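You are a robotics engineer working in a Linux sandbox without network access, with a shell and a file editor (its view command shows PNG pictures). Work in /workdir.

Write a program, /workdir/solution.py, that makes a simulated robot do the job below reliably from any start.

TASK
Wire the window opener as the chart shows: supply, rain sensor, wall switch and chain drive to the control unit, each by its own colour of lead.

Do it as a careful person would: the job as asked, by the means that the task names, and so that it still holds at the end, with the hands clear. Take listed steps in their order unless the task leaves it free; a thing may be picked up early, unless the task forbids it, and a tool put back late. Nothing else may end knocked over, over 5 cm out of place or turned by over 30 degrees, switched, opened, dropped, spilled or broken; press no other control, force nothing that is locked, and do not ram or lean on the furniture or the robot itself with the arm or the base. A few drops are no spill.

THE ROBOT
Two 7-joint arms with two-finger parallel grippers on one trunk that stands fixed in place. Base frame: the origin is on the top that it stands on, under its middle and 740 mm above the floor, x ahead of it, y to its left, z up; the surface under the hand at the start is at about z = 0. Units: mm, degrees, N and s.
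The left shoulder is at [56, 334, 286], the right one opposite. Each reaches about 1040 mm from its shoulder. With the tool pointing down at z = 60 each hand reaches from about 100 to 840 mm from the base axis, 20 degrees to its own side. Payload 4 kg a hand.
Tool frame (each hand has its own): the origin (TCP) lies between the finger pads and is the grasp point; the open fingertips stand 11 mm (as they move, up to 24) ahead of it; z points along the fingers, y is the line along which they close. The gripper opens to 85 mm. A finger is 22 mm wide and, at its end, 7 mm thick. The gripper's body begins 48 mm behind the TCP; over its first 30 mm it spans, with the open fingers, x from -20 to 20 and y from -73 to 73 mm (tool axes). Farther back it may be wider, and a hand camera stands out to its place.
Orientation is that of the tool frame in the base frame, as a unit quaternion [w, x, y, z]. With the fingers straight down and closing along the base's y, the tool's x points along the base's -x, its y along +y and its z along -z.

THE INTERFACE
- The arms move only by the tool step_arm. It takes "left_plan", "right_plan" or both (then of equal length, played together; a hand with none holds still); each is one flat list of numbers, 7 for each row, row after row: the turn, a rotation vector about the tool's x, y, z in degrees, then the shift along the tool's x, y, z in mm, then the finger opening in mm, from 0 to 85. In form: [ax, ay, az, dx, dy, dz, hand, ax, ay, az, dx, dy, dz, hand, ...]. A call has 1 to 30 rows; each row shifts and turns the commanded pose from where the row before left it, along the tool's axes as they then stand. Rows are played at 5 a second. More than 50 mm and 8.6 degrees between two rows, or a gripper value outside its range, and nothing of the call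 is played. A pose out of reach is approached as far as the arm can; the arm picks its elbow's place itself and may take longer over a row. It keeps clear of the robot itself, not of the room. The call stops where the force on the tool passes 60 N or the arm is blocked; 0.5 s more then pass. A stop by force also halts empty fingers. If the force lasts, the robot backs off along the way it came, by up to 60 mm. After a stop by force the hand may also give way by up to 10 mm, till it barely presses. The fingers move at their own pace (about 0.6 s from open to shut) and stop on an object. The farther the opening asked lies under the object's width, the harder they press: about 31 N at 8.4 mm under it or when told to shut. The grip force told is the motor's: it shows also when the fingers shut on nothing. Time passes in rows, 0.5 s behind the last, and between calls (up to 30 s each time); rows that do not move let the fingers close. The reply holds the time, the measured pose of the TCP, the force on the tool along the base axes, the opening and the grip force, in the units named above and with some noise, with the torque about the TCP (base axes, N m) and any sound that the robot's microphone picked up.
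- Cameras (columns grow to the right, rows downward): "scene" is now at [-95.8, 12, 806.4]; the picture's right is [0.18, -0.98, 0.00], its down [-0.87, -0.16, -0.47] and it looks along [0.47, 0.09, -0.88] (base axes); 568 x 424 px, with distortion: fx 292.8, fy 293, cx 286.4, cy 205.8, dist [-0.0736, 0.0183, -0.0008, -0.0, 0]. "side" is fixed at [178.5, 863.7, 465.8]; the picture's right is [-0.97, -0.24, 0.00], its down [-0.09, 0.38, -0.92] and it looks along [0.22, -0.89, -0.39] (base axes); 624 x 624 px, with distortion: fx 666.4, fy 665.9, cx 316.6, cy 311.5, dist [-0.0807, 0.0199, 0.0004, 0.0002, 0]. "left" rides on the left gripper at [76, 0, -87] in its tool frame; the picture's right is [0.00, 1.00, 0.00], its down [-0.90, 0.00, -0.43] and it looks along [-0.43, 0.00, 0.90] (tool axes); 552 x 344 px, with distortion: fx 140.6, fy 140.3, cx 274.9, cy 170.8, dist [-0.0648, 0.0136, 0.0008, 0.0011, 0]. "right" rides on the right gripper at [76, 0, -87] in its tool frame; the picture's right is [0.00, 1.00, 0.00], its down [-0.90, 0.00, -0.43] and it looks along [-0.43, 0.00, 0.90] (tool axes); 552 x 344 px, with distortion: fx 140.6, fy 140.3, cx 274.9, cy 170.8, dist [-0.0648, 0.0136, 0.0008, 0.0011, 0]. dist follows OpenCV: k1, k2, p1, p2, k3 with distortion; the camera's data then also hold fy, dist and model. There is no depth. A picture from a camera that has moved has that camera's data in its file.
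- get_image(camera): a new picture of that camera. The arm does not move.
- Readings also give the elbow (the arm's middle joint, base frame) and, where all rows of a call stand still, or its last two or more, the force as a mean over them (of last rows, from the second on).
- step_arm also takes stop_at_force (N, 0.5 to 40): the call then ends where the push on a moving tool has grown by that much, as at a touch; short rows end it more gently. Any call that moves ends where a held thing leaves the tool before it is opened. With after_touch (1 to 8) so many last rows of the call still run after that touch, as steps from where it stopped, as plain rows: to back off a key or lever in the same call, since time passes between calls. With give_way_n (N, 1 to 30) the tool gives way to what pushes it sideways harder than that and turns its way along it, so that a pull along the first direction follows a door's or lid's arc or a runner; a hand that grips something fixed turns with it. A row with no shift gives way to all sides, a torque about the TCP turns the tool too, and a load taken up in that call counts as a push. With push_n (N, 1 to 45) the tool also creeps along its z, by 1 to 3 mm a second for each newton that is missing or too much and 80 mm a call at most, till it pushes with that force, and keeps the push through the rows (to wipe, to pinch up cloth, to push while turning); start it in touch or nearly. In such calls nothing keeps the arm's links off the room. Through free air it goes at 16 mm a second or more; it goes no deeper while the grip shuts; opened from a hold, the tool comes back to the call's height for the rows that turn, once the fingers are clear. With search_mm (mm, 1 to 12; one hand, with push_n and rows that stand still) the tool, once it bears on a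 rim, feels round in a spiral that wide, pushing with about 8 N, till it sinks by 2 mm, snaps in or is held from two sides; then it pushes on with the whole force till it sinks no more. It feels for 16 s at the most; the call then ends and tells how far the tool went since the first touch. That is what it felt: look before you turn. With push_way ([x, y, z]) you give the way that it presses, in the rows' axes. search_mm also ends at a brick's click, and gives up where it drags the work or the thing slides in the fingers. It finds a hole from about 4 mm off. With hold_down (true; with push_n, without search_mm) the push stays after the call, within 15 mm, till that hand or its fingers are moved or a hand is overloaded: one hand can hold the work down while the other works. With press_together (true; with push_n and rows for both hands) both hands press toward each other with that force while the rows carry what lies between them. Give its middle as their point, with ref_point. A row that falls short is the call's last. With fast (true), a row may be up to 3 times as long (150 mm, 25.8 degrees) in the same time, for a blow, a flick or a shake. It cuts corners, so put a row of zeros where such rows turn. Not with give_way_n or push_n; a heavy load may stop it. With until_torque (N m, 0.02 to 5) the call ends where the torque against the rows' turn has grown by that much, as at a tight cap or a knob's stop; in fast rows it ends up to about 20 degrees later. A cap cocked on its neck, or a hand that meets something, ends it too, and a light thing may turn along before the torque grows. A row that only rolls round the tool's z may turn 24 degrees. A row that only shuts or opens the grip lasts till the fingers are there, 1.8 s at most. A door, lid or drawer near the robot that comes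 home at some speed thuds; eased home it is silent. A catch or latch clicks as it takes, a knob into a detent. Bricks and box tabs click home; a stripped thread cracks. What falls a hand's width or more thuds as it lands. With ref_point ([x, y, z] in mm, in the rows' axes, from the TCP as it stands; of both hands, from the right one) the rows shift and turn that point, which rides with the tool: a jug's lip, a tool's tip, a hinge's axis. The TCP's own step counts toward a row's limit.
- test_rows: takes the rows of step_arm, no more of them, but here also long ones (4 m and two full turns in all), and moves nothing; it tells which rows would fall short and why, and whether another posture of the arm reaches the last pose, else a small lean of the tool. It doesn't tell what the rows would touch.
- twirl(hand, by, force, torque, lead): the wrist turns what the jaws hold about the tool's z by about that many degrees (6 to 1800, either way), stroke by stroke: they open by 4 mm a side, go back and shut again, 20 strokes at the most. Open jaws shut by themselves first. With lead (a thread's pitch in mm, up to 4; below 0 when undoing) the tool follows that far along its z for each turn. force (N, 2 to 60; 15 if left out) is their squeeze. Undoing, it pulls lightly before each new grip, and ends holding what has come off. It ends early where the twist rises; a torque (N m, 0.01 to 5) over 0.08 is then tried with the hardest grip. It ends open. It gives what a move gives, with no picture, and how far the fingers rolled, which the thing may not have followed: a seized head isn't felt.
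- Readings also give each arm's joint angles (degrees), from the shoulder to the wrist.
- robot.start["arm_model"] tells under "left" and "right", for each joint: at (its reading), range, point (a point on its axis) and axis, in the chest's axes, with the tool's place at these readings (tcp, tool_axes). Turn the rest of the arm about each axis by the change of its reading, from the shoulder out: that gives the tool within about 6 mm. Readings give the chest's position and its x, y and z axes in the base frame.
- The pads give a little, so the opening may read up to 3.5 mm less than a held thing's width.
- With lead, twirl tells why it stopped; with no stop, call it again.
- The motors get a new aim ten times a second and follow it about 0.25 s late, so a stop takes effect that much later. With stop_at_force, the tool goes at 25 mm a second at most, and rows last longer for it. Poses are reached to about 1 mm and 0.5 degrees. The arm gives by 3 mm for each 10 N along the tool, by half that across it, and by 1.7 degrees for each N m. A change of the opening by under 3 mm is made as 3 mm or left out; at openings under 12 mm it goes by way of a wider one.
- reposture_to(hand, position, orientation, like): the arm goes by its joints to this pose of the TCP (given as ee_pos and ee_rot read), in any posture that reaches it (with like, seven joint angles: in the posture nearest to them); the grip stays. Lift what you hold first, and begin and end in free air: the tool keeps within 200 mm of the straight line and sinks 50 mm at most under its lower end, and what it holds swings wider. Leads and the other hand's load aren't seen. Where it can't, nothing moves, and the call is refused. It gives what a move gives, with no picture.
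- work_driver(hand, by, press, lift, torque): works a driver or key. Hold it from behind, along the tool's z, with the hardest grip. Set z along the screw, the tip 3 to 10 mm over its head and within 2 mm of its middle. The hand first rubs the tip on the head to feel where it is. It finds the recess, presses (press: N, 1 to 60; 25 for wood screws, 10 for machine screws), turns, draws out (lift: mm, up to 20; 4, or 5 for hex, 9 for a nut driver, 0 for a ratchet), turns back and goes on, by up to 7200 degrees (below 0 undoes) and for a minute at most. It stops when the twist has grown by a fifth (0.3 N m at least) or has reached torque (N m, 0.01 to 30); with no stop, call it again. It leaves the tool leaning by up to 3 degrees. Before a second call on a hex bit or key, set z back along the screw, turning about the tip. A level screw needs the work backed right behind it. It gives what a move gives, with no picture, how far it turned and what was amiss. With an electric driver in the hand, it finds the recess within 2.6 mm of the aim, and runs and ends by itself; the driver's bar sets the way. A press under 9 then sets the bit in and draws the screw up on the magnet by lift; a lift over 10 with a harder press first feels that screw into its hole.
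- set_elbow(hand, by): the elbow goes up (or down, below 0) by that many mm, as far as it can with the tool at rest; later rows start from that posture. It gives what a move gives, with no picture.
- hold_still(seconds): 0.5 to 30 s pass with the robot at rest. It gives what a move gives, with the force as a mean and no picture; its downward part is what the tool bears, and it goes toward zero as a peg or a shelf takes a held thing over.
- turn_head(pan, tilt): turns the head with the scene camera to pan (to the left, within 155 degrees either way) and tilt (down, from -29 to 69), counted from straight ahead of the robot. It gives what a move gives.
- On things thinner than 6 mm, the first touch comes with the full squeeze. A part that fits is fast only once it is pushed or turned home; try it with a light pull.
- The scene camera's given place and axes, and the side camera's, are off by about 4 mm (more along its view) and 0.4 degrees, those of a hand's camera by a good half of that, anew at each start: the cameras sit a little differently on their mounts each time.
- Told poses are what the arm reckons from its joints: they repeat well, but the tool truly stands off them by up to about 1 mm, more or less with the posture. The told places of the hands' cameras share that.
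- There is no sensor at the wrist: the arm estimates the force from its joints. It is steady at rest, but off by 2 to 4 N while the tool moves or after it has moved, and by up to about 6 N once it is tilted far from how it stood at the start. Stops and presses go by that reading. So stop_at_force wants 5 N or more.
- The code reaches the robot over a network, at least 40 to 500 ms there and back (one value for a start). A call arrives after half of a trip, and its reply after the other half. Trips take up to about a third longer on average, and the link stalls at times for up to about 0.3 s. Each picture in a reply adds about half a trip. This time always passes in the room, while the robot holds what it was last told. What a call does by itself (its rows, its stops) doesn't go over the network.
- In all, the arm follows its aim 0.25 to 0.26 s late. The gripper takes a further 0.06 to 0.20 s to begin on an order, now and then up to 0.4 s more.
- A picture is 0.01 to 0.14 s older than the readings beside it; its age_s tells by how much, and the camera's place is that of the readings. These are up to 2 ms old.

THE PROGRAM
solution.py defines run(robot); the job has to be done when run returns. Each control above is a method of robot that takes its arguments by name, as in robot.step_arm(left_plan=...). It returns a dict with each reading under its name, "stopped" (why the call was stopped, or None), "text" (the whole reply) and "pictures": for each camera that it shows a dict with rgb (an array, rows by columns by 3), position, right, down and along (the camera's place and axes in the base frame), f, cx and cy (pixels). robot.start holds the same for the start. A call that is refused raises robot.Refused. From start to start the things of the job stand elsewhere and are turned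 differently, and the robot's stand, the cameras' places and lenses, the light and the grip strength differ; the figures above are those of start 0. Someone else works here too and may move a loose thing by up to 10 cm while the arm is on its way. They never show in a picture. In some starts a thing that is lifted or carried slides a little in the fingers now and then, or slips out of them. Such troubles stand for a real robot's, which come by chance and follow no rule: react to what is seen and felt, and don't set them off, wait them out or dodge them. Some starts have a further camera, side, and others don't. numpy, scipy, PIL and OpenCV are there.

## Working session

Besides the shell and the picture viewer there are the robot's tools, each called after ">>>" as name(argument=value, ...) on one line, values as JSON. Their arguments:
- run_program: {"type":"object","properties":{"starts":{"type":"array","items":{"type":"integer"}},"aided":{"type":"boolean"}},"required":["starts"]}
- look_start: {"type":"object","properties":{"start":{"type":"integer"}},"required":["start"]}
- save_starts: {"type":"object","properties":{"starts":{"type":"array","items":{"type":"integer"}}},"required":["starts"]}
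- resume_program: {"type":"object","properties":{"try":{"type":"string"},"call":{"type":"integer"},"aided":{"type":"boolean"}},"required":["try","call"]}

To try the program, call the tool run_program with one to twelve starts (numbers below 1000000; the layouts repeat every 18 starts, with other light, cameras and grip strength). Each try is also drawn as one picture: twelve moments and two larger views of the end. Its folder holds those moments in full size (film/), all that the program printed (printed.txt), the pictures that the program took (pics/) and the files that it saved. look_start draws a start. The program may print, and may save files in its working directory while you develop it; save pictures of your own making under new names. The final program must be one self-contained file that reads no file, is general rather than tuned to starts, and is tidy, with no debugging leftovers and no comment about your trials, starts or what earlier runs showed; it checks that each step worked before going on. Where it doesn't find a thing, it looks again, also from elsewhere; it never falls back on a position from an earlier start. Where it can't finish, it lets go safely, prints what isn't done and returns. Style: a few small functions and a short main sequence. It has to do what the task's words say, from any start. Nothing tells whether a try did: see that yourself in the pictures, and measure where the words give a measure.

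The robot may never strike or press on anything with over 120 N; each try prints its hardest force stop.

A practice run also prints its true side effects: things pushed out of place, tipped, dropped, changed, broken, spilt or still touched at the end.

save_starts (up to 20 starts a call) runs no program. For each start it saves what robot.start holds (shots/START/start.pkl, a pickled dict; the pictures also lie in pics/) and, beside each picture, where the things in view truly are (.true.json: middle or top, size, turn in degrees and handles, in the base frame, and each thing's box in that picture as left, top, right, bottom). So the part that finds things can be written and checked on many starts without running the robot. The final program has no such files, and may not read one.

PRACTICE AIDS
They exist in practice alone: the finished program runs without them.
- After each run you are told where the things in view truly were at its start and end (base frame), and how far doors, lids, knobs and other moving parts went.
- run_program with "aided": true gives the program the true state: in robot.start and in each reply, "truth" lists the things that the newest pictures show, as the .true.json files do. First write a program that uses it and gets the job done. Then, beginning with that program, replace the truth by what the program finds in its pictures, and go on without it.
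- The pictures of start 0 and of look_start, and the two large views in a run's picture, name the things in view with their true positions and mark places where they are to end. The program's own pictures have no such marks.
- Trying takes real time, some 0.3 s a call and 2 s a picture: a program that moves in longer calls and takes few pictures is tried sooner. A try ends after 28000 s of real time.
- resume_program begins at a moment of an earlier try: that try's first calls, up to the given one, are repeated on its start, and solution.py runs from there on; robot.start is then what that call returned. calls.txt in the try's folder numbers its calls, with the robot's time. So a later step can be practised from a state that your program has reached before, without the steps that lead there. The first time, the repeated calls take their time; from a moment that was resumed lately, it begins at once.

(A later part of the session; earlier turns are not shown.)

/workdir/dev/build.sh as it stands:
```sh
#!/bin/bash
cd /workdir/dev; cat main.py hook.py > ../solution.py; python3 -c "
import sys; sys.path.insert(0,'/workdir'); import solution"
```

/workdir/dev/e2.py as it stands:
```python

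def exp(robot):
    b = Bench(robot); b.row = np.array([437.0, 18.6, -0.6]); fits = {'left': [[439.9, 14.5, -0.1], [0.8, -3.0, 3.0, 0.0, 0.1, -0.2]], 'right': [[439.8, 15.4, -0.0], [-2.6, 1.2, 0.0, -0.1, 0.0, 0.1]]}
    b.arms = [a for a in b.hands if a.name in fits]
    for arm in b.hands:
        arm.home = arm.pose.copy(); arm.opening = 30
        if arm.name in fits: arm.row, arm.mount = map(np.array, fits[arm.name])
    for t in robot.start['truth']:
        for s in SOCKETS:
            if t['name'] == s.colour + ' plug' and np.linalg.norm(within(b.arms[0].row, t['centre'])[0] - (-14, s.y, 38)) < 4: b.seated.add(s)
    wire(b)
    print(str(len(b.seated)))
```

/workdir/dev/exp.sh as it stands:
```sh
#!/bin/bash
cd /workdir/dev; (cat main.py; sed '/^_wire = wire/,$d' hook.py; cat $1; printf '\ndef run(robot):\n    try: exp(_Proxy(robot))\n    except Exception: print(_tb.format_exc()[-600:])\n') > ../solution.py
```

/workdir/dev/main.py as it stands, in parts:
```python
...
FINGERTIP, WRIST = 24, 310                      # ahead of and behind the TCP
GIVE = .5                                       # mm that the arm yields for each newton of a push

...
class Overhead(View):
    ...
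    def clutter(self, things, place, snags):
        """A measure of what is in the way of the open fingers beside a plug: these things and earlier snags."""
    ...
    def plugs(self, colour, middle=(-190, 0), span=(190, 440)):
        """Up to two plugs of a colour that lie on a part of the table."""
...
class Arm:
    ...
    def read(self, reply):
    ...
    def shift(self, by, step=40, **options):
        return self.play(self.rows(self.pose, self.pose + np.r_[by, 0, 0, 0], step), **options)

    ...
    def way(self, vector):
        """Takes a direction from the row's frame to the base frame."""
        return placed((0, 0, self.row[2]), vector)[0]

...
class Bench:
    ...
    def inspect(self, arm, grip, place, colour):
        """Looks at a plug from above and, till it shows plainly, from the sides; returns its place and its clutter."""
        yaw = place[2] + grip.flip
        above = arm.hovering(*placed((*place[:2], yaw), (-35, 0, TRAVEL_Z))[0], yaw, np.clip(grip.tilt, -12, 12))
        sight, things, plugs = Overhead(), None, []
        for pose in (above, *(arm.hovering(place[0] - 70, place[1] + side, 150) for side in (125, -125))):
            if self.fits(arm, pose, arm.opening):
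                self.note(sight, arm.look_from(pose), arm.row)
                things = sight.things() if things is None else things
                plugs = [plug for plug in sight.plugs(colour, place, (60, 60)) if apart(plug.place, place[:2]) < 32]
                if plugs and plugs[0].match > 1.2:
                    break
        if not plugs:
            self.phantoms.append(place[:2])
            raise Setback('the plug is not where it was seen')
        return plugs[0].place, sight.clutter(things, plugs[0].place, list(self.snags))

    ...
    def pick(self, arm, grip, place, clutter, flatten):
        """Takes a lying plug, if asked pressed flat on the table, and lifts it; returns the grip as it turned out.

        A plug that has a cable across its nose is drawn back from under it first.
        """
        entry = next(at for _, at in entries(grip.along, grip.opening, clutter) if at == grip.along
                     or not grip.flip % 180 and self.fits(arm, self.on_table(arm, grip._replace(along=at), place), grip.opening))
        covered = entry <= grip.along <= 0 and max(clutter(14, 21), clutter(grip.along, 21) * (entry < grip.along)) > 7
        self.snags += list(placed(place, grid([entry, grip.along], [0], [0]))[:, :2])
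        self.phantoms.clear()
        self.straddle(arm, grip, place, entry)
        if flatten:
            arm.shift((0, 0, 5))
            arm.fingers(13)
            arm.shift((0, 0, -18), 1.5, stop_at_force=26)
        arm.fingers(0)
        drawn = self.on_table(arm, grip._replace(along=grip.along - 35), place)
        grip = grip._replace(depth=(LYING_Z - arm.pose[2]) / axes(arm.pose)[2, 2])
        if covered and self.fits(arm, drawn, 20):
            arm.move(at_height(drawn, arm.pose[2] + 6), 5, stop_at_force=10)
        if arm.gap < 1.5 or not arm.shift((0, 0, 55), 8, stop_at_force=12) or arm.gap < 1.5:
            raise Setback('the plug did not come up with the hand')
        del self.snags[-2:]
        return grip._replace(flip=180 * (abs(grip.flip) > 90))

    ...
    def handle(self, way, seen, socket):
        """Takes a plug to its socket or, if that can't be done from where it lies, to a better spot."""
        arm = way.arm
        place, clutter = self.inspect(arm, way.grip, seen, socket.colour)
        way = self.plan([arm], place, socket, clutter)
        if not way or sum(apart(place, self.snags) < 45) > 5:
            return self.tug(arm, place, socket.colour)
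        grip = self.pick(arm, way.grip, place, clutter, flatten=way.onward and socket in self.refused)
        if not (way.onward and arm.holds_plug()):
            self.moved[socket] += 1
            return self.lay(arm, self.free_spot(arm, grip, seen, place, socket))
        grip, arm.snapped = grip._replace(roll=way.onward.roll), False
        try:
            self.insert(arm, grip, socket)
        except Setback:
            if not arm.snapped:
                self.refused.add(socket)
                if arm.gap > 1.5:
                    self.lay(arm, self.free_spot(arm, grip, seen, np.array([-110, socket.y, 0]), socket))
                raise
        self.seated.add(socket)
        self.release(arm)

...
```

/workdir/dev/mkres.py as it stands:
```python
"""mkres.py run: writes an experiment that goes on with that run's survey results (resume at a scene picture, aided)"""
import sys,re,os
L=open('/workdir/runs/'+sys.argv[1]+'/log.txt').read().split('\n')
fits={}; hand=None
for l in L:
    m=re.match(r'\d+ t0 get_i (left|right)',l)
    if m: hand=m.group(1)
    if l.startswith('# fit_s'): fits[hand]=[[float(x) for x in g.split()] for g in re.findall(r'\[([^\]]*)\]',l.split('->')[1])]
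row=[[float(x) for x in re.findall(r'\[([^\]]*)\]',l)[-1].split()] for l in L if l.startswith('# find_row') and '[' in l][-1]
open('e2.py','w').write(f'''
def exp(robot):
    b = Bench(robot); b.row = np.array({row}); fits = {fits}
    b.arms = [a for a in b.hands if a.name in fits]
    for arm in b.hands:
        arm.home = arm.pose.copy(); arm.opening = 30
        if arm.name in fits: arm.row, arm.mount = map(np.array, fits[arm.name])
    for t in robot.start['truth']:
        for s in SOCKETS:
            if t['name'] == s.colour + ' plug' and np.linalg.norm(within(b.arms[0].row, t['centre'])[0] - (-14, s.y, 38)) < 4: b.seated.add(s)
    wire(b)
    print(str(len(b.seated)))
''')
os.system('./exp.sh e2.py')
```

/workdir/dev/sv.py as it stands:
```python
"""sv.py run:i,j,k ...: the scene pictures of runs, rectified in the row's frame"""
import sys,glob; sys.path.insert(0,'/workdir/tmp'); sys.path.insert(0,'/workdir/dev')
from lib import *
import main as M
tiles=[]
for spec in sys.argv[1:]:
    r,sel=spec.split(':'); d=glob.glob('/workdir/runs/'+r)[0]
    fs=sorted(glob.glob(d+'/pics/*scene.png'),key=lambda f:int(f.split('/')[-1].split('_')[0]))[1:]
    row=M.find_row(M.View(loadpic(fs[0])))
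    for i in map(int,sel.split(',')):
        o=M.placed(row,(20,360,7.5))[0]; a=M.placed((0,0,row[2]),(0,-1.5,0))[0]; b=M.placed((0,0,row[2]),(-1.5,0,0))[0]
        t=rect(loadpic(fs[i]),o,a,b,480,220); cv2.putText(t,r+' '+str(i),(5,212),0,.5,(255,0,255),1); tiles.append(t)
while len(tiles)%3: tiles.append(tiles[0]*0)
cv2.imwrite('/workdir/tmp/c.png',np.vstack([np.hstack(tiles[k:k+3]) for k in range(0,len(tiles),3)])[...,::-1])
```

```bash
cd /workdir/dev; grep -v '^# plugs\|get_i [lr]' ../runs/022_start7/log.txt | cut -c1-200
```

```text
1 t0 get_i scene red[425, 87, 38] red[425, 300, 38] blu[427, 185, 38] blu[427, 39, 38] yel[427, -150, 38] yel[427, -9, 38] bla[425, -255, 38] bla[426, -117, 12]
# open_sockets () -> (MOTOR)
# plan ((left,right),[-24. -145.8 -120. ],MOTOR) -> (left,G(-16,0,r28,t0,o21,d25.9),None)
2 t643 step_ l n21 [432.1 -100.3 133.9 -120.4 0.1 -0.2] F[0 0 -2] g29.9
3 t644 step_ l n1 [432.1 -100.2 133.9 -120.3 0.2 -0.1] F[0 -1 -2] g29.9
5 t650 step_ l n18 [346.1 -6.3 150.7 0.1 -0.1 -0.2] F[1 -1 -2] g29.9
6 t651 step_ l n1 [346.2 -6.3 150.7 -0.1 -0. -0.2] F[1 -1 -2] g29.9
8 t654 step_ l n7 [346.1 -256.3 149.4 -0.1 0.1 -0.2] F[0 -1 -2] g29.9
9 t656 step_ l n1 [346.3 -256.3 149.7 -0. 0. -0.2] F[0 -1 -2] g29.9
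# clutter 16:19/19 8:18/17 0:16/16 -4:16/15 -8:14/14 -16:0/0 -26:0/0 -38:0/0 -50:0/0
# inspect (left,G(-16,0,r28,t0,o21,d25.9),[-24. -145.8 -120. ],black) -> ([-19.1 -140.1 -131.2],.)
# plan ((left),[-19.1 -140.1 -131.2],MOTOR,.) -> None
11 t661 step_ l n4 [333.1 -137.5 120.8 3.7 -0.1 0.3] F[0 1 -3] g34.1
12 t663 step_ l n1 [333.2 -136.3 120.7 3.8 -0.1 0.3] F[0 1 -2] g34.1
13 t664 step_ l n4 [333.3 -135.7 64.6 4. 0.1 -0.1] F[1 -2 -1] g34.1
14 t666 step_ l n1 [333.4 -135.9 65.3 4. 0.1 -0.1] F[1 -2 -2] g34.1
15 t671 step_ l n21 [333.4 -136.9 26.8 3.9 -0. 0.1] F[1 -1 0] g34.1 stop_at_force
# entry 0
# straddle (left,G(0,0,r0,t0,o34,d17.5),[-106.1 -151. 4. ],0) -> None
16 t672 step_ l n2 [333.9 -134.8 27.6 4. 0.5 0.2] F[0 4 4] g3.3 in[88. 3.5 12.9]
17 t676 step_ l n15 [263.4 -143.1 31.5 3.9 -0.3 -0. ] F[1 -1 -2] g3.3 in[94.5 4.2 18.5] stop_at_force
# tug (left,[-19.1 -140.1 -131.2],black) -> True
18 t678 step_ l n2 [263.5 -142.8 31. 3.9 -0.3 -0.1] F[1 -1 -3] g24.0
19 t688 step_ l n28 [263.6 -140.5 249.5 3.9 -0.3 -0.1] F[-1 0 -1] g24.0 stop_at_force
20 t693 step_ l n17 [414.9 476.7 428.4 21.7 0.1 -0.3] F[0 -1 -2] g29.9 j[4 11 34 74 -6 98 7]
21 t0 get_i scene red[425, 87, 38] red[425, 300, 38] blu[427, 185, 38] blu[427, 39, 38] yel[427, -150, 38] yel[427, -9, 38] bla[425, -255, 38] bla[364, -141, 13]
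# open_sockets () -> (MOTOR)
# plan ((left,right),[-79. -164.6 -1.2],MOTOR) -> (right,G(-4,0,r0,t12,o24,d19.7),G(-4,0,r0,t12,o24,d19.7))
22 t698 step_ r n12 [324.3 -150. 134.9 -1.4 -0.2 11.6] F[-1 -1 2] g29.9
23 t700 step_ r n1 [324.3 -150. 134.9 -1.4 -0.2 11.6] F[-1 0 2] g29.9
25 t703 step_ r n4 [289.1 -23.7 150. 0.6 -0.1 0.1] F[0 0 0] g29.9
26 t704 step_ r n1 [289.2 -23.9 150. 0.5 0.1 0.1] F[0 0 0] g29.9
28 t709 step_ r n7 [291. -273.8 149.4 -0. 0. 0.1] F[0 0 1] g29.9
29 t711 step_ r n1 [290.1 -275. 149.6 -0.1 0. 0.1] F[1 0 1] g29.9
# clutter 16:15/15 8:15/15 0:14/14 -4:13/12 -8:13/12 -16:13/12 -26:0/0 -38:0/0 -50:0/0
# inspect (right,G(-4,0,r0,t12,o24,d19.7),[-79. -164.6 -1.2],black) -> ([-73.4 -155.8 20. ],.)
# plan ((right),[-73.4 -155.8 20. ],MOTOR,.) -> (right,G(-4,0,r0,t12,o24,d19.7),G(-4,0,r0,t12,o24,d19.7))
31 t714 step_ r n4 [336.6 -151.1 119.3 20. 0.1 11.8] F[0 -1 0] g24.0
32 t715 step_ r n1 [336.4 -151.1 120.5 19.8 0.2 11.9] F[0 -1 0] g24.0
33 t716 step_ r n4 [336.2 -151.6 66.4 19.9 -0.2 12. ] F[0 -1 2] g24.0
34 t718 step_ r n1 [336.2 -151.7 66.8 19.9 -0.4 12.1] F[-1 -1 2] g24.0
35 t723 step_ r n21 [336.6 -151.2 26. 19.9 0.2 12.2] F[0 -1 3] g24.0 stop_at_force
36 t725 step_ r n8 [358.5 -143.9 25.8 20.4 0.1 11.9] F[-3 1 3] g24.0 stop_at_force
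# entry -28
# straddle (right,G(-4,0,r0,t12,o24,d19.7),[-73.4 -155.8 20. ],-28) -> None
37 t727 step_ r n2 [359. -143.9 26.3 20.5 0. 12. ] F[-1 0 2] g14.7 in[12.8 -0.3 17.3]
38 t730 step_ r n7 [357.8 -143.6 81.5 20.4 0. 12.1] F[-1 -1 0] g14.7 in[13. 0.1 16.6] stop_at_force
# pick (right,G(-4,0,r0,t12,o24,d19.7),[-73.4 -155.8 20. ],.) -> G(-4,0,r0,t12,o24,d19.2)
39 t735 step_ r n8 [383. -56.6 81.3 -0.1 0. 11.6] F[-1 -2 1] g14.7 in[12.8 -0.6 17.2] stop_at_force
40 t736 step_ r n3 [383.8 -56.4 55.8 -0.1 -0.1 12. ] F[1 -1 1] g14.7 in[13. -0.5 16.9]
41 t738 step_ r n2 [401. -56.5 56.8 -0.1 -0.1 11.9] F[-3 0 1] g14.7 in[12.8 0.4 16.8]
42 t739 step_ r n1 [401. -56.5 56.8 -0.1 -0.1 11.9] F[-3 0 1] g14.7 in[12.8 0.4 16.8]
43 t740 step_ r n1 [401. -56.5 56.7 0.1 -0.1 11.7] F[-8 0 2] g14.7 in[12.9 0.5 16.7]
44 t741 step_ r n1 [401. -56.5 56.7 0.1 -0.1 11.7] F[-7 0 1] g14.7 in[12.9 0.5 16.7]
45 t742 step_ r n1 [401. -56.7 56.5 0.3 -0. 11.9] F[-9 -1 2] g14.7 in[12.9 0.4 16.5]
46 t743 step_ r n1 [401. -56.7 56.5 0.3 -0. 11.9] F[-9 0 2] g14.7 in[12.9 0.4 16.5]
47 t747 step_ r n19 [404.2 -56.9 52.7 0.8 -0.3 11.1] F[-1 0 1] g14.7 in[11.1 0.2 15.1] stop_at_force stopped in row 13 (right): force
48 t765 step_ r n5 [404.4 -58.1 58.4 1.2 -0.3 10.7] F[-9 1 0] g14.7 in[10.9 0.1 15.7] push_n,search_mm,push_way the right tool went since the first touch: [0.1, -1.1, 6.0]
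49 t768 step_ r n11 [379.7 -59.4 59.2 0.9 -0.3 11.2] F[0 -2 0] g14.7 in[10.5 0.7 15.5]
# free_spot (right,G(-4,0,r0,t12,o24,d19.2),[-79. -164.6 -1.2],[-110 -72 0],MOTOR) -> [321.8 -11.6 26.3 0. 0. 12. ]
50 t772 step_ r n7 [321.4 -11.2 66.3 -0.3 -0.3 11.8] F[-1 -1 1] g14.7 in[10.6 -0.3 15.8] stop_at_force
51 t776 step_ r n14 [321.8 -11.2 28.3 -0.2 0.3 11.8] F[1 -2 6] g14.7 in[11.2 -0.2 15.9] stop_at_force
52 t778 step_ r n2 [321.7 -11.4 29. -0.3 0.1 11.7] F[1 -1 1] g38.1
53 t788 step_ r n28 [320.6 -13. 247.2 0. 0.3 12.1] F[0 -2 0] g38.1 stop_at_force
54 t791 step_ r n13 [412.1 -477.2 429.4 -22. 0.4 0.2] F[-1 -1 -1] g29.9 j[2 10 31 74 -6 97 7]
black lead: the plug did not snap in
55 t0 get_i scene red[425, 87, 38] red[425, 300, 38] blu[427, 185, 38] blu[427, 39, 38] yel[427, -150, 38] yel[427, -9, 38] bla[425, -255, 38] bla[329, -1, 13]
# open_sockets () -> (MOTOR)
# plan ((left,right),[-106. -18.6 58.8],MOTOR) -> (right,G(-4,0,r0,t12,o24,d19.7),G(-4,0,r0,t12,o24,d19.7))
56 t796 step_ r n14 [315.8 -33.5 133.3 59. -0.2 11.5] F[1 -3 0] g29.9
57 t797 step_ r n1 [315.8 -33.6 133.2 58.8 0. 11.6] F[0 -2 0] g29.9
59 t801 step_ r n9 [263.5 122.1 150.2 -0.2 0. 0.1] F[0 -2 1] g29.9
60 t802 step_ r n1 [263.5 121.6 150.4 -0.1 0.2 0.1] F[0 -2 0] g29.9
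62 t806 step_ r n7 [264.4 -128.3 150.3 -0. 0. 0.1] F[-1 -1 2] g29.9
63 t807 step_ r n1 [264.4 -127.7 150.2 -0. -0.2 0.1] F[-1 -1 2] g29.9
# clutter 16:0/0 8:0/0 0:0/0 -4:0/0 -8:0/0 -16:0/0 -26:0/0 -38:0/0 -50:0/0
# inspect (right,G(-4,0,r0,t12,o24,d19.7),[-106. -18.6 58.8],black) -> ([-109.3 -15.5 68.1],.)
# plan ((right),[-109.3 -15.5 68.1],MOTOR,.) -> (right,G(-4,0,r0,t12,o24,d19.7),G(-4,0,r0,t12,o24,d19.7))
65 t811 step_ r n10 [327.9 -7.8 120.1 68.1 0. 12.1] F[0 -1 0] g24.0
66 t812 step_ r n1 [327.5 -8.1 120.4 68. 0.1 12.1] F[0 -1 0] g24.0
67 t814 step_ r n4 [327. -7.4 66.4 68. 0.1 12.1] F[-1 -1 0] g24.0
68 t815 step_ r n1 [327.2 -7.2 67. 68. 0.1 12.1] F[-1 -1 0] g24.0
69 t821 step_ r n21 [327.8 -7.3 26.4 67.9 -0.1 11.7] F[2 -1 2] g24.0 stop_at_force
# entry -4
# straddle (right,G(-4,0,r0,t12,o24,d19.7),[-109.3 -15.5 68.1],-4) -> None
70 t822 step_ r n1 [327.4 -7.6 31.2 67.9 -0.1 11.7] F[1 0 2] g24.0
71 t824 step_ r n2 [327.4 -7.6 31.1 67.9 -0.1 11.7] F[1 0 2] g15.2 in[3.3 -0.1 19.2]
72 t828 step_ r n13 [328.7 -6.3 26.5 67.9 -0.1 11.7] F[0 -1 1] g14.7 in[3.2 -0.3 17.5] stop_at_force stopped in row 13 (right): force
73 t829 step_ r n2 [327.6 -7.5 26.4 67.9 -0.1 11.7] F[-1 -1 1] g14.7 in[3.5 -0.3 17.5]
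74 t832 step_ r n7 [327.3 -6.8 81.7 67.9 -0.2 11.8] F[0 0 1] g14.7 in[4. -0.1 16.9] stop_at_force
# pick (right,G(-4,0,r0,t12,o24,d19.7),[-109.3 -15.5 68.1],.) -> G(-4,0,r0,t12,o24,d19.3)
75 t836 step_ r n10 [383. -56.7 81.7 0.2 -0.1 11.9] F[0 0 1] g15.2 in[3.6 0.3 16.8] stop_at_force
76 t838 step_ r n3 [382.6 -56.9 56.8 0.3 -0.1 11.8] F[0 -1 0] g15.2 in[3. 0.1 16.8]
77 t839 step_ r n3 [403.5 -56.5 56.3 -0.2 0.4 12.3] F[-1 -1 0] g15.2 in[2.9 0.6 17.3]
78 t840 step_ r n1 [403.3 -56.4 56.5 -0.2 0.4 12.3] F[-1 -1 0] g15.2 in[3.2 -0.3 16.6]
79 t844 step_ r n19 [408.8 -57. 55.9 0. 0.2 11.7] F[-2 -2 0] g15.2 in[3.8 0.1 17. ] stop_at_force stopped in row 15 (right): force
80 t856 step_ r n5 [411.9 -56.8 51.2 -0. -0.5 8.9] F[0 0 1] g14.7 in[3.5 0.1 17. ] push_n,search_mm,push_way the right tool went since the first touch: [3.4, -0.3, -5.1] / stopped in row 5 (right): it
81 t858 step_ r n5 [411.4 -57. 50.1 0.1 -0.2 11.4] F[-7 0 2] g14.7 in[3.3 -0.1 17.1]
82 t860 step_ r n5 [411.4 -57. 50. -0. -0.2 11.7] F[-13 0 3] g14.7 in[3.2 -0.1 17. ]
83 t862 step_ r n5 [411.4 -57. 50. -0. 0. 11.7] F[-19 2 3] g14.7 in[3.2 0. 17. ]
84 t864 step_ r n5 [411.5 -57.2 49.9 0.3 -0.1 11.7] F[-26 0 5] g14.7 in[3.1 -0.2 16.9]
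85 t866 step_ r n5 [412. -56.9 49.6 -0. -0.2 11.4] F[-28 1 4] g14.7 in[3.8 0. 16.7]
86 t868 step_ r n5 [413.1 -56.9 49.5 0.1 0.1 11.3] F[-29 4 4] g14.7 in[2.6 0.1 17.3]
87 t870 step_ r n5 [413.4 -57. 49.3 0.2 -0.1 11.2] F[-30 6 3] g15.2 in[2.3 -0. 17.1]
88 t872 step_ r n5 [413.6 -56.9 48.8 -0.1 -0.3 11.7] F[-29 6 2] g15.2 in[2.1 -0. 16.6]
89 t874 step_ r n5 [414.1 -56.8 48.8 0.1 -0.5 11.2] F[-30 6 2] g14.7 in[1.7 0.1 16.5]
90 t877 step_ r n5 [414.4 -56.9 48.8 0.1 -0.4 11.1] F[1 1 2] g14.7 in[1.5 0. 16.4] stops so far: 1 / stopped in row 5 (right): the arm was blocked
# press (right,[417.8 -56.6 56.9 0. 0. 12. ],[-0.3 -0.9 0.4]) -> 29.8
91 t880 step_ r n11 [383.8 -57.2 47.8 0.2 -0.5 11.4] F[0 0 1] g14.7 in[2. -0.3 16.5] stops so far: 1
# free_spot (right,G(-4,0,r0,t12,o24,d19.3),[-106. -18.6 58.8],[-110 -72 0],MOTOR) -> [321.8 -116.6 26.4 0. 0. 12. ]
92 t885 step_ r n8 [322.2 -116.2 66.1 0.2 -0. 11.9] F[0 -1 1] g14.7 in[1.4 -0.2 16.7] stop_at_force stops so far: 1
93 t888 step_ r n14 [321.7 -116. 26.6 -0.3 0.1 11.9] F[0 0 2] g14.7 in[2. 0. 16.4] stop_at_force stops so far: 1
94 t890 step_ r n2 [321.6 -116.1 26.5 -0.3 0.1 11.9] F[0 0 1] g38.1 stops so far: 1
95 t900 step_ r n28 [323.4 -116.9 250. -0.3 0.1 11.9] F[-1 -2 0] g38.1 stop_at_force stops so far: 1
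96 t903 step_ r n11 [411.3 -477.2 430.6 -22. 0.4 -0.1] F[0 0 2] g29.9 j[101 -22 98 75 22 101 -20] stops so far: 1
97 t910 repos r n0 [410.9 -477.3 430.1 -22.1 0.2 0.1] F[0 0 0] g29.9 j[-20 9 4 74 -1 97 2] stops so far: 1
black lead: the plug did not snap in
98 t0 get_i scene red[425, 87, 38] red[425, 300, 38] blu[427, 185, 38] blu[427, 39, 38] yel[427, -150, 38] yel[427, -9, 38] bla[425, -255, 38] bla[337, -98, 13]
# open_sockets () -> (MOTOR)
# plan ((left,right),[-92.1 -113.5 12.5],MOTOR) -> (right,G(-4,0,r0,t12,o24,d19.7),G(-4,0,r0,t12,o24,d19.7))
99 t915 step_ r n13 [314. -106.2 134.2 12.7 -0.3 12.2] F[0 1 0] g29.9 stops so far: 1
100 t916 step_ r n1 [313.9 -106.1 134. 12.6 -0.3 12.2] F[0 1 0] g29.9 stops so far: 1
102 t919 step_ r n4 [278.2 27.4 150.4 0.1 -0.1 -0.3] F[0 -1 1] g29.9 stops so far: 1
103 t920 step_ r n1 [278.3 27.1 150.4 0.2 0.1 -0.5] F[1 -1 1] g29.9 stops so far: 1
105 t924 step_ r n7 [275.9 -223.2 149.9 -0.3 0.2 0.2] F[-1 0 1] g29.9 stops so far: 1
106 t925 step_ r n1 [276. -222.7 149.7 -0.2 0.1 0.2] F[-1 0 1] g29.9 stops so far: 1
# clutter 16:0/0 8:0/0 0:16/16 -4:17/16 -8:17/17 -16:18/18 -26:17/18 -38:15/16 -50:0/0
# inspect (right,G(-4,0,r0,t12,o24,d19.7),[-92.1 -113.5 12.5],black) -> ([-103.9 -115.5 28.2],.)
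# plan ((right),[-103.9 -115.5 28.2],MOTOR,.) -> (right,G(-4,0,r0,t12,o24,d19.7),G(-4,0,r0,t12,o24,d19.7))
108 t928 step_ r n5 [343.2 -97. 120. 28.1 -0.1 11.7] F[-1 -1 1] g24.0 stops so far: 1
109 t929 step_ r n1 [343.2 -96.9 120.1 28. 0. 11.8] F[-1 0 1] g24.0 stops so far: 1
110 t931 step_ r n4 [343.2 -96.5 66.4 28. -0.1 12.1] F[0 -1 1] g24.0 stops so far: 1
111 t932 step_ r n1 [343.2 -96.3 66.8 28. -0.1 12.2] F[0 -1 2] g24.0 stops so far: 1
112 t938 step_ r n21 [343.5 -96.1 26.5 28. -0.1 12.2] F[1 0 0] g24.0 stop_at_force stops so far: 1
113 t940 step_ r n6 [328.6 -105. 26.2 28.4 -0.1 11.9] F[1 0 0] g24.0 stop_at_force stops so far: 1
# entry 12
# straddle (right,G(-4,0,r0,t12,o24,d19.7),[-103.9 -115.5 28.2],12) -> None
114 t941 step_ r n1 [328.4 -104.5 31.9 28.5 0. 12. ] F[0 0 0] g24.0 stops so far: 1
115 t943 step_ r n2 [328.5 -104.5 31.7 28.5 -0. 11.8] F[0 0 0] g14.7 in[4.7 -0.4 20.1] stops so far: 1
116 t946 step_ r n13 [330. -104. 26.6 28.5 0. 12.1] F[0 1 0] g14.7 in[5.3 0.3 18.1] stop_at_force stops so far: 1 / stopped in row 12 (right): force
117 t948 step_ r n2 [328.9 -104. 26.5 28.5 0. 12.1] F[0 0 0] g14.7 in[5.4 0.4 18. ] stops so far: 1
118 t951 step_ r n7 [328.8 -104.2 81.7 28.4 -0. 11.7] F[0 0 0] g14.7 in[4.8 -0.3 18. ] stop_at_force stops so far: 1
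# pick (right,G(-4,0,r0,t12,o24,d19.7),[-103.9 -115.5 28.2],.) -> G(-4,0,r0,t12,o24,d19.4)
119 t955 step_ r n6 [382.5 -55.9 81.3 0.1 -0.1 12.1] F[0 -2 0] g14.7 in[4.7 0.1 18.7] stop_at_force stops so far: 1
120 t956 step_ r n3 [382.5 -57.2 57.4 0.1 -0. 12.1] F[0 -2 0] g14.7 in[4.9 -0.2 17.8] stops so far: 1
121 t958 step_ r n3 [403.2 -57.2 57.2 -0.2 0. 12.1] F[0 -2 0] g14.7 in[5. -0.2 18.7] stops so far: 1
122 t959 step_ r n1 [403.3 -56.1 57. -0.4 -0.1 12. ] F[0 -2 0] g14.7 in[5. -0.2 18.4] stops so far: 1
123 t962 step_ r n19 [406.9 -56.5 56.9 -0.3 -0.2 11.7] F[0 -1 1] g14.7 in[4.5 0.4 18.2] stop_at_force stops so far: 1 / stopped in row 12 (right): force
124 t976 step_ r n5 [412.9 -56.7 55.6 0.4 -1.5 6.5] F[-1 0 1] g15.2 in[5. -0.1 18.3] push_n,search_mm,push_way the right tool went since the first touch: [6.2, -0.2, -1.1] / stops so far: 1 / stopped 
125 t978 step_ r n5 [411.5 -56.8 53. 0.2 -0.1 11.1] F[-7 0 -1] g15.2 in[5.1 0.2 18.3] stops so far: 1
126 t980 step_ r n5 [411.4 -56.7 52.8 0.1 -0.2 11.5] F[-16 -1 1] g14.7 in[5.1 0.2 18.2] stops so far: 1
127 t982 step_ r n5 [411.4 -56.6 52.8 -0. -0.3 11.5] F[-23 -2 4] g14.7 in[5.1 0.3 18.2] stops so far: 1
128 t984 step_ r n5 [411.5 -56.8 52.7 0.1 0.2 11.8] F[-29 -2 3] g14.7 in[4.9 0.3 18.1] stops so far: 1
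129 t986 step_ r n5 [413.2 -56.8 52.1 0.3 -0.5 11.8] F[-33 -1 2] g15.2 in[4.1 0.1 18.3] stops so far: 1
130 t988 step_ r n5 [422.6 -57.1 52.1 -0.3 0.4 12.3] F[-24 -1 -2] g15.2 in[-2.1 -0. 16. ] heard: snap / stops so far: 1
131 t990 step_ r n4 [422.4 -57. 52. -0.6 0.6 13.1] F[-4 0 -8] g15.2 in[-2.1 0.2 15.9] stops so far: 1
# press (right,[417.8 -56.6 57. 0. 0. 12. ],[-0.5 -2.2 0.3]) -> 32.5
# insert (right,G(-4,0,r0,t12,o24,d19.4),MOTOR) -> None
132 t992 step_ r n2 [422.4 -57. 52.1 -0.7 0.8 13. ] F[-1 -1 0] g24.0 stops so far: 1
133 t994 step_ r n7 [389.4 -56.2 57.1 -0.8 0.9 14.2] F[-1 -1 1] g24.0 stop_at_force stops so far: 1
134 t1003 step_ r n25 [389.1 -56.6 250.6 -0.8 0.9 14.2] F[1 -2 0] g24.0 stop_at_force stops so far: 1
135 t1007 step_ r n12 [411.9 -477.5 428.8 -22.1 0.2 0.2] F[0 -1 1] g29.9 j[-9 9 18 74 -3 97 4] stops so far: 1
136 t0 get_i scene red[425, 87, 38] red[425, 300, 38] blu[427, 185, 38] blu[427, 39, 38] yel[427, -150, 38] yel[427, -9, 38] bla[425, -255, 38] bla[424, -57, 37]
# open_sockets () -> ()
8
```

```bash
cd /workdir/dev; python3 sv.py 022_start7:0,1,2,3,4; ls ../runs/022_start7/pics | tr '\n' ' '
```

```text
281_scene.json 281_scene.png 282_scene.json 282_scene.png 285_left.json 285_left.png 288_left.json 288_left.png 291_left.json 291_left.png 303_scene.json 303_scene.png 306_right.json 306_right.png 309_right.json 309_right.png 312_right.json 312_right.png 339_scene.json 339_scene.png 342_right.json 342_right.png 345_right.json 345_right.png 348_right.json 348_right.png 384_scene.json 384_scene.png 387_right.json 387_right.png 390_right.json 390_right.png 393_right.json 393_right.png 423_scene.json 423_scene.png 
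```

View /workdir/tmp/c.png

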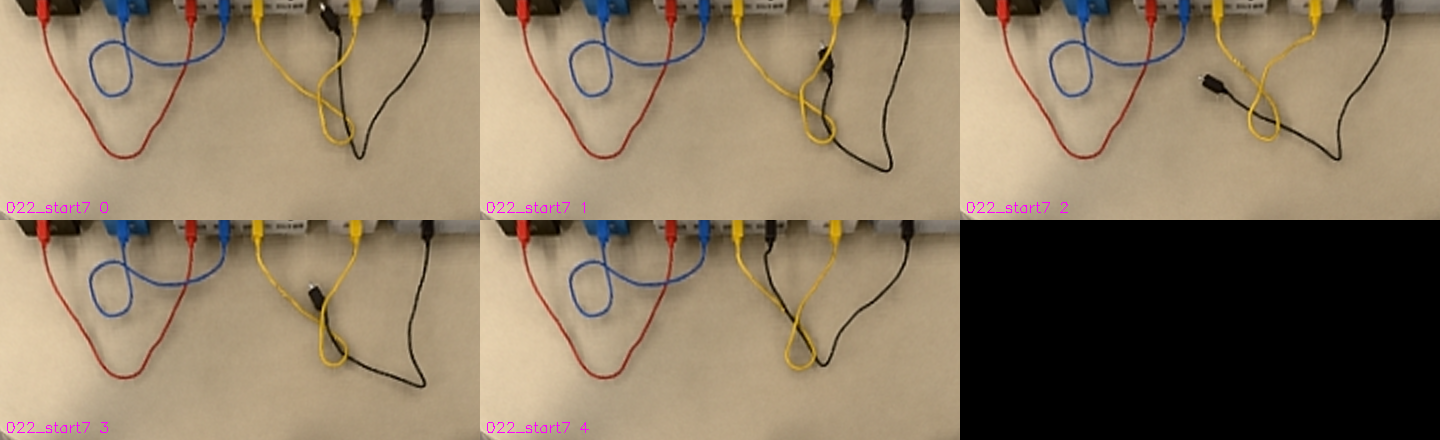

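```bash
cd /workdir/dev; python3 - <<'EOF'
s = open('main.py').read()
def rep(old, new):
    global s
    assert s.count(old) == 1, (s.count(old), old)
    s = s.replace(old, new)
rep("            arm.shift((0, 0, 5))\n", "            arm.shift((0, 0, 8))\n")
rep("arm.shift((0, 0, -18), 1.5, stop_at_force=26)", "arm.shift((0, 0, -21), 1.5, stop_at_force=26)")
rep("from the sides; returns its place and its clutter.", "from the sides; returns it and its clutter.")
rep("if plugs and plugs[0].match > 1.2:", "if plugs and plugs[0].match > PLAIN_MATCH:")
rep("return plugs[0].place, sight.clutter(", "return plugs[0], sight.clutter(")
rep("place, clutter = self.inspect(arm, way.grip, seen, socket.colour)", "(place, match), clutter = self.inspect(arm, way.grip, seen, socket.colour)")
rep("flatten=way.onward and socket in self.refused)", "flatten=way.onward and (match < PLAIN_MATCH or socket in self.refused))")
rep("GIVE = .5 ", "PLAIN_MATCH = 1.2                               # of a plug that lies flat and in full view\nGIVE = .5 ")
open('main.py', 'w').write(s)
EOF
python3 mkres.py 020_start7; cat sm.py; grep -n get_image ../runs/022_start7/calls.txt | tail -22 | tr '\n' ';'
```

```text
import sys,re,glob,os
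import numpy as np
def arr(s): return np.array([float(x) for x in s.split()])
for pat in sys.argv[1:]:
  for d in sorted(glob.glob('/workdir/runs/'+pat)):
    print('==',os.path.basename(d))
    L=open(d+'/log.txt' if os.path.exists(d+'/log.txt') else d+'/printed.txt').read().split('\n')
    cur=None
    def flush():
        global cur
        if cur:
            ins=cur['in']; s=f"{cur['n']:>4} {cur['plan']}"
            if ins:
                A=np.array([i for i,g in ins if g>2]).reshape(-1,3)
                if len(A): s+=f" in{A[0].round().astype(int)} mv{np.abs(A-A[0]).max():.0f}"
                s+=f" g{ins[0][1]:.1f}/{ins[-1][1]:.1f} F{cur['F']}"
            print(s,' '.join(cur['ev']))
        cur=None
    n=0
    for l in L:
        m=re.match(r'(\d+) t',l)
        if m: n=m[1]
        if l.startswith('# open_s'): flush(); cur={'n':n,'plan':'','in':[],'ev':[],'F':0}
        elif l.startswith('# fit_s'): print('   ',l.split('->')[1])
        if not cur: continue
        if l.startswith('# plan'):
            m=re.search(r'(\[[^\]]*\]),([a-zA-Z ]+),.*-> \((\w)\w+,(?:\[[^\]]*\],)?G\(([^)]*),d',l)
            if m: cur['plan']=f"{m[2][:6]:6} {m[3]} {arr(m[1][1:-1]).round().astype(int)} {m[4]}"
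        elif l.startswith('# free'): cur['ev'].append('lay')
        elif l.startswith('# covered'): cur['ev'].append('drawn')
        elif l.startswith('# entry') and l.split()[2]!=cur['plan'].split()[-1].split(',')[0]: cur['ev'].append('sweep'+l.split()[2])
        elif l.startswith('# press'): cur['ev'].append('press')
        elif l.startswith('# plugs') and '(60,60)' in l: cur['ev'].append('q'+(re.findall(r'q([\d.]+)',l)+['-'])[0])
        elif l.startswith('# scan'): cur['ev'].append('SCAN')
        elif l.startswith('# held'): cur['ev'].append('held'+l.split('->')[1])
        elif l and not l.startswith('#') and not re.match(r'\d+ t',l): cur['ev'].append('<'+l[:150]+'>')
        m=re.search(r' g([\d.]+)(?: in\[([^\]]*)\])?',l)
        if m and float(m[1])<20:
            cur['in'].append((arr(m[2]) if m[2] else np.zeros(3),float(m[1])))
            cur['F']=max(cur['F'],int(np.linalg.norm(arr(re.search(r'F\[([^\]]*)\]',l)[1]))))
        if 'search_mm' in l: cur['ev'].append('search')
        if 'heard' in l: cur['ev'].append(re.search(r'heard: (\w+)',l)[1])
        if 'stopped' in l and 'force' not in l.split('stopped')[1] and 'search_mm' not in l: cur['ev'].append('!'+l.split('stopped')[1][:70])
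    flush()
187:187 492.8 s get_image;190:190 498.9 s get_image;212:212 557.7 s get_image;215:215 566.8 s get_image;238:238 634.8 s get_image;239:239 635.5 s get_image;242:242 644.4 s get_image;245:245 651.3 s get_image;248:248 656.1 s get_image;259:259 693.6 s get_image;262:262 700.9 s get_image;265:265 705.0 s get_image;268:268 711.1 s get_image;293:293 791.8 s get_image;296:296 797.9 s get_image;299:299 802.9 s get_image;302:302 807.7 s get_image;336:336 910.4 s get_image;339:339 916.6 s get_image;342:342 920.6 s get_image;345:345 925.5 s get_image;374:374 1007.8 s get_image;
```

>>> resume_program(try="022_start7", call=293, aided=true)

```text
start 7: the program ran to its end; ended at 875 s after 35 calls; force stops 0; side effects: none; picture: runs/023_start7/film.png
truly, at the start (base frame, mm): red lead middle [172.0, 239.0, 3.0]; red plug middle [173.0, 107.0, 8.0], turned -82.0 degrees; red plug middle [220.0, 116.0, 8.0], turned -78.0 degrees; blue lead middle [376.0, 256.0, 3.0]; blue plug middle [311.0, 140.0, 8.0], turned -105.0 degrees; blue plug middle [355.0, 120.0, 8.0], turned -129.0 degrees; yellow lead middle [400.0, -223.0, 3.0]; yellow plug middle [342.0, -106.0, 8.0], turned -69.0 degrees; yellow plug middle [386.0, -86.0, 8.0], turned 5.0 degrees; black lead middle [279.0, -82.0, 3.0]; black plug middle [310.0, 47.0, 8.0], turned -134.0 degrees; black plug middle [354.0, 28.0, 8.0], turned -111.0 degrees
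truly, at the end (base frame, mm): red lead middle [306.0, 193.0, 16.0]; red plug middle [425.0, 87.0, 38.0], turned -174.0 degrees; red plug middle [425.0, 300.0, 38.0], turned -120.0 degrees; blue lead middle [361.0, 164.0, 21.0]; blue plug middle [427.0, 185.0, 38.0], turned -134.0 degrees; blue plug middle [427.0, 39.0, 38.0], turned -102.0 degrees; yellow lead middle [326.0, -81.0, 28.0]; yellow plug middle [427.0, -150.0, 38.0], turned 37.0 degrees; yellow plug middle [427.0, -9.0, 38.0], turned 82.0 degrees; black lead middle [316.0, -141.0, 29.0]; black plug middle [425.0, -255.0, 38.0], turned 68.0 degrees; black plug middle [424.0, -57.0, 37.0], turned 90.0 degrees
8
```

```bash
cd /workdir/dev; grep -v '^# plugs\|get_i [lr]' ../runs/023_start7/log.txt | cut -c1-200 | sed -n '14,50p'; ./build.sh; cp main.py main_v9.py
```

```text
12 t814 step_ r n1 [327.4 -8.5 119.9 65.9 -0. 11.9] F[1 -2 1] g24.0
13 t815 step_ r n4 [327.1 -8.2 66.5 66.5 0. 11.9] F[1 -1 1] g24.0
14 t817 step_ r n1 [327.1 -8.2 67.3 66.4 -0.1 12. ] F[1 -1 1] g24.0
15 t822 step_ r n21 [327.3 -7.9 26.6 66.4 -0.1 12. ] F[1 0 3] g24.0 stop_at_force
# entry -4
# straddle (right,G(-4,0,r0,t12,o24,d19.7),[-109.4 -16.1 66.2],-4) -> None
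16 t823 step_ r n1 [327.2 -7.9 34.2 66.4 -0.1 12. ] F[2 0 1] g24.0
17 t825 step_ r n2 [327.3 -7.8 34.2 66.4 -0.1 12. ] F[2 0 1] g15.2 in[2.7 -0.3 22.3]
18 t829 step_ r n15 [329.3 -4.6 26.4 66.6 -0.1 12.5] F[1 -2 2] g14.7 in[3.2 -0.2 18.5] stop_at_force stopped in row 15 (right): force
19 t830 step_ r n2 [329.2 -4.6 26.4 66.6 -0.1 12.5] F[1 -1 1] g14.7 in[3.2 -0.1 18.5]
20 t833 step_ r n7 [328.5 -4.5 81.6 66.6 -0.2 12.5] F[0 -1 -1] g14.7 in[3. -0.4 18.7] stop_at_force
# pick (right,G(-4,0,r0,t12,o24,d19.7),[-109.4 -16.1 66.2],.) -> G(-4,0,r0,t12,o24,d19.4)
21 t837 step_ r n10 [383. -56.6 82.1 0.1 0.2 12.2] F[-1 0 0] g15.2 in[3. 0.5 19.2] stop_at_force
22 t839 step_ r n3 [382.6 -57. 56.3 -0.3 0.1 11.6] F[0 -1 1] g15.2 in[3.6 0. 19.4]
23 t840 step_ r n3 [403.1 -56.1 56.7 0.3 -0.4 12.1] F[0 0 0] g15.2 in[3.1 -0.2 18.8]
24 t842 step_ r n1 [402.8 -56. 56.8 0.3 -0.4 12.2] F[0 0 0] g15.2 in[3.3 -0.1 18.9]
25 t847 step_ r n19 [412.8 -56.9 55.4 0.3 -0.7 11.5] F[-1 -3 -2] g14.7 in[3.4 -0.1 19.5] stop_at_force stopped in row 19 (right): force
26 t849 step_ r n5 [412.7 -57. 55.2 0.2 0.1 11.9] F[-6 -2 -3] g14.7 in[3.4 0.1 19.3]
27 t851 step_ r n5 [412.8 -56.9 55.2 -0.1 0.4 11.9] F[-13 -2 2] g14.7 in[3.3 0.2 19.3]
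28 t853 step_ r n5 [417.5 -56.7 55.5 -0.2 -0.4 11.6] F[-14 -2 2] g14.7 in[3.6 0.1 19.6] heard: snap
29 t854 step_ r n3 [417.3 -56.8 55.2 -0. -0.2 12.1] F[-2 -1 -2] g14.7 in[2.7 0.1 19.2]
# press (right,[417.8 -56.6 56.9 0. 0. 12. ],[-0.5 -1. 1.1]) -> 13.0
# insert (right,G(-4,0,r0,t12,o24,d19.4),MOTOR) -> None
30 t856 step_ r n2 [418.3 -56.6 56.3 -0.1 -0.2 12.7] F[0 0 2] g24.0
31 t858 step_ r n7 [383.1 -56.8 56.2 -0.1 -0.1 12.7] F[0 0 1] g24.0 stop_at_force
32 t867 step_ r n25 [382.6 -56.5 250.8 -0.1 -0.1 12.7] F[1 0 1] g24.0 stop_at_force
33 t870 step_ r n12 [411.1 -477.2 429.3 -22.3 0.2 0.2] F[0 1 1] g29.9 j[28 15 71 75 -15 99 18]
34 t874 repos r n0 [412. -477.2 429.2 -22. 0.4 0. ] F[0 0 0] g29.9 j[-21 9 3 74 -1 97 2]
35 t0 get_i scene red[425, 87, 38] red[425, 300, 38] blu[427, 185, 38] blu[427, 39, 38] yel[427, -150, 38] yel[427, -9, 38] bla[425, -255, 38] bla[424, -57, 37]
# open_sockets () -> ()
8
```

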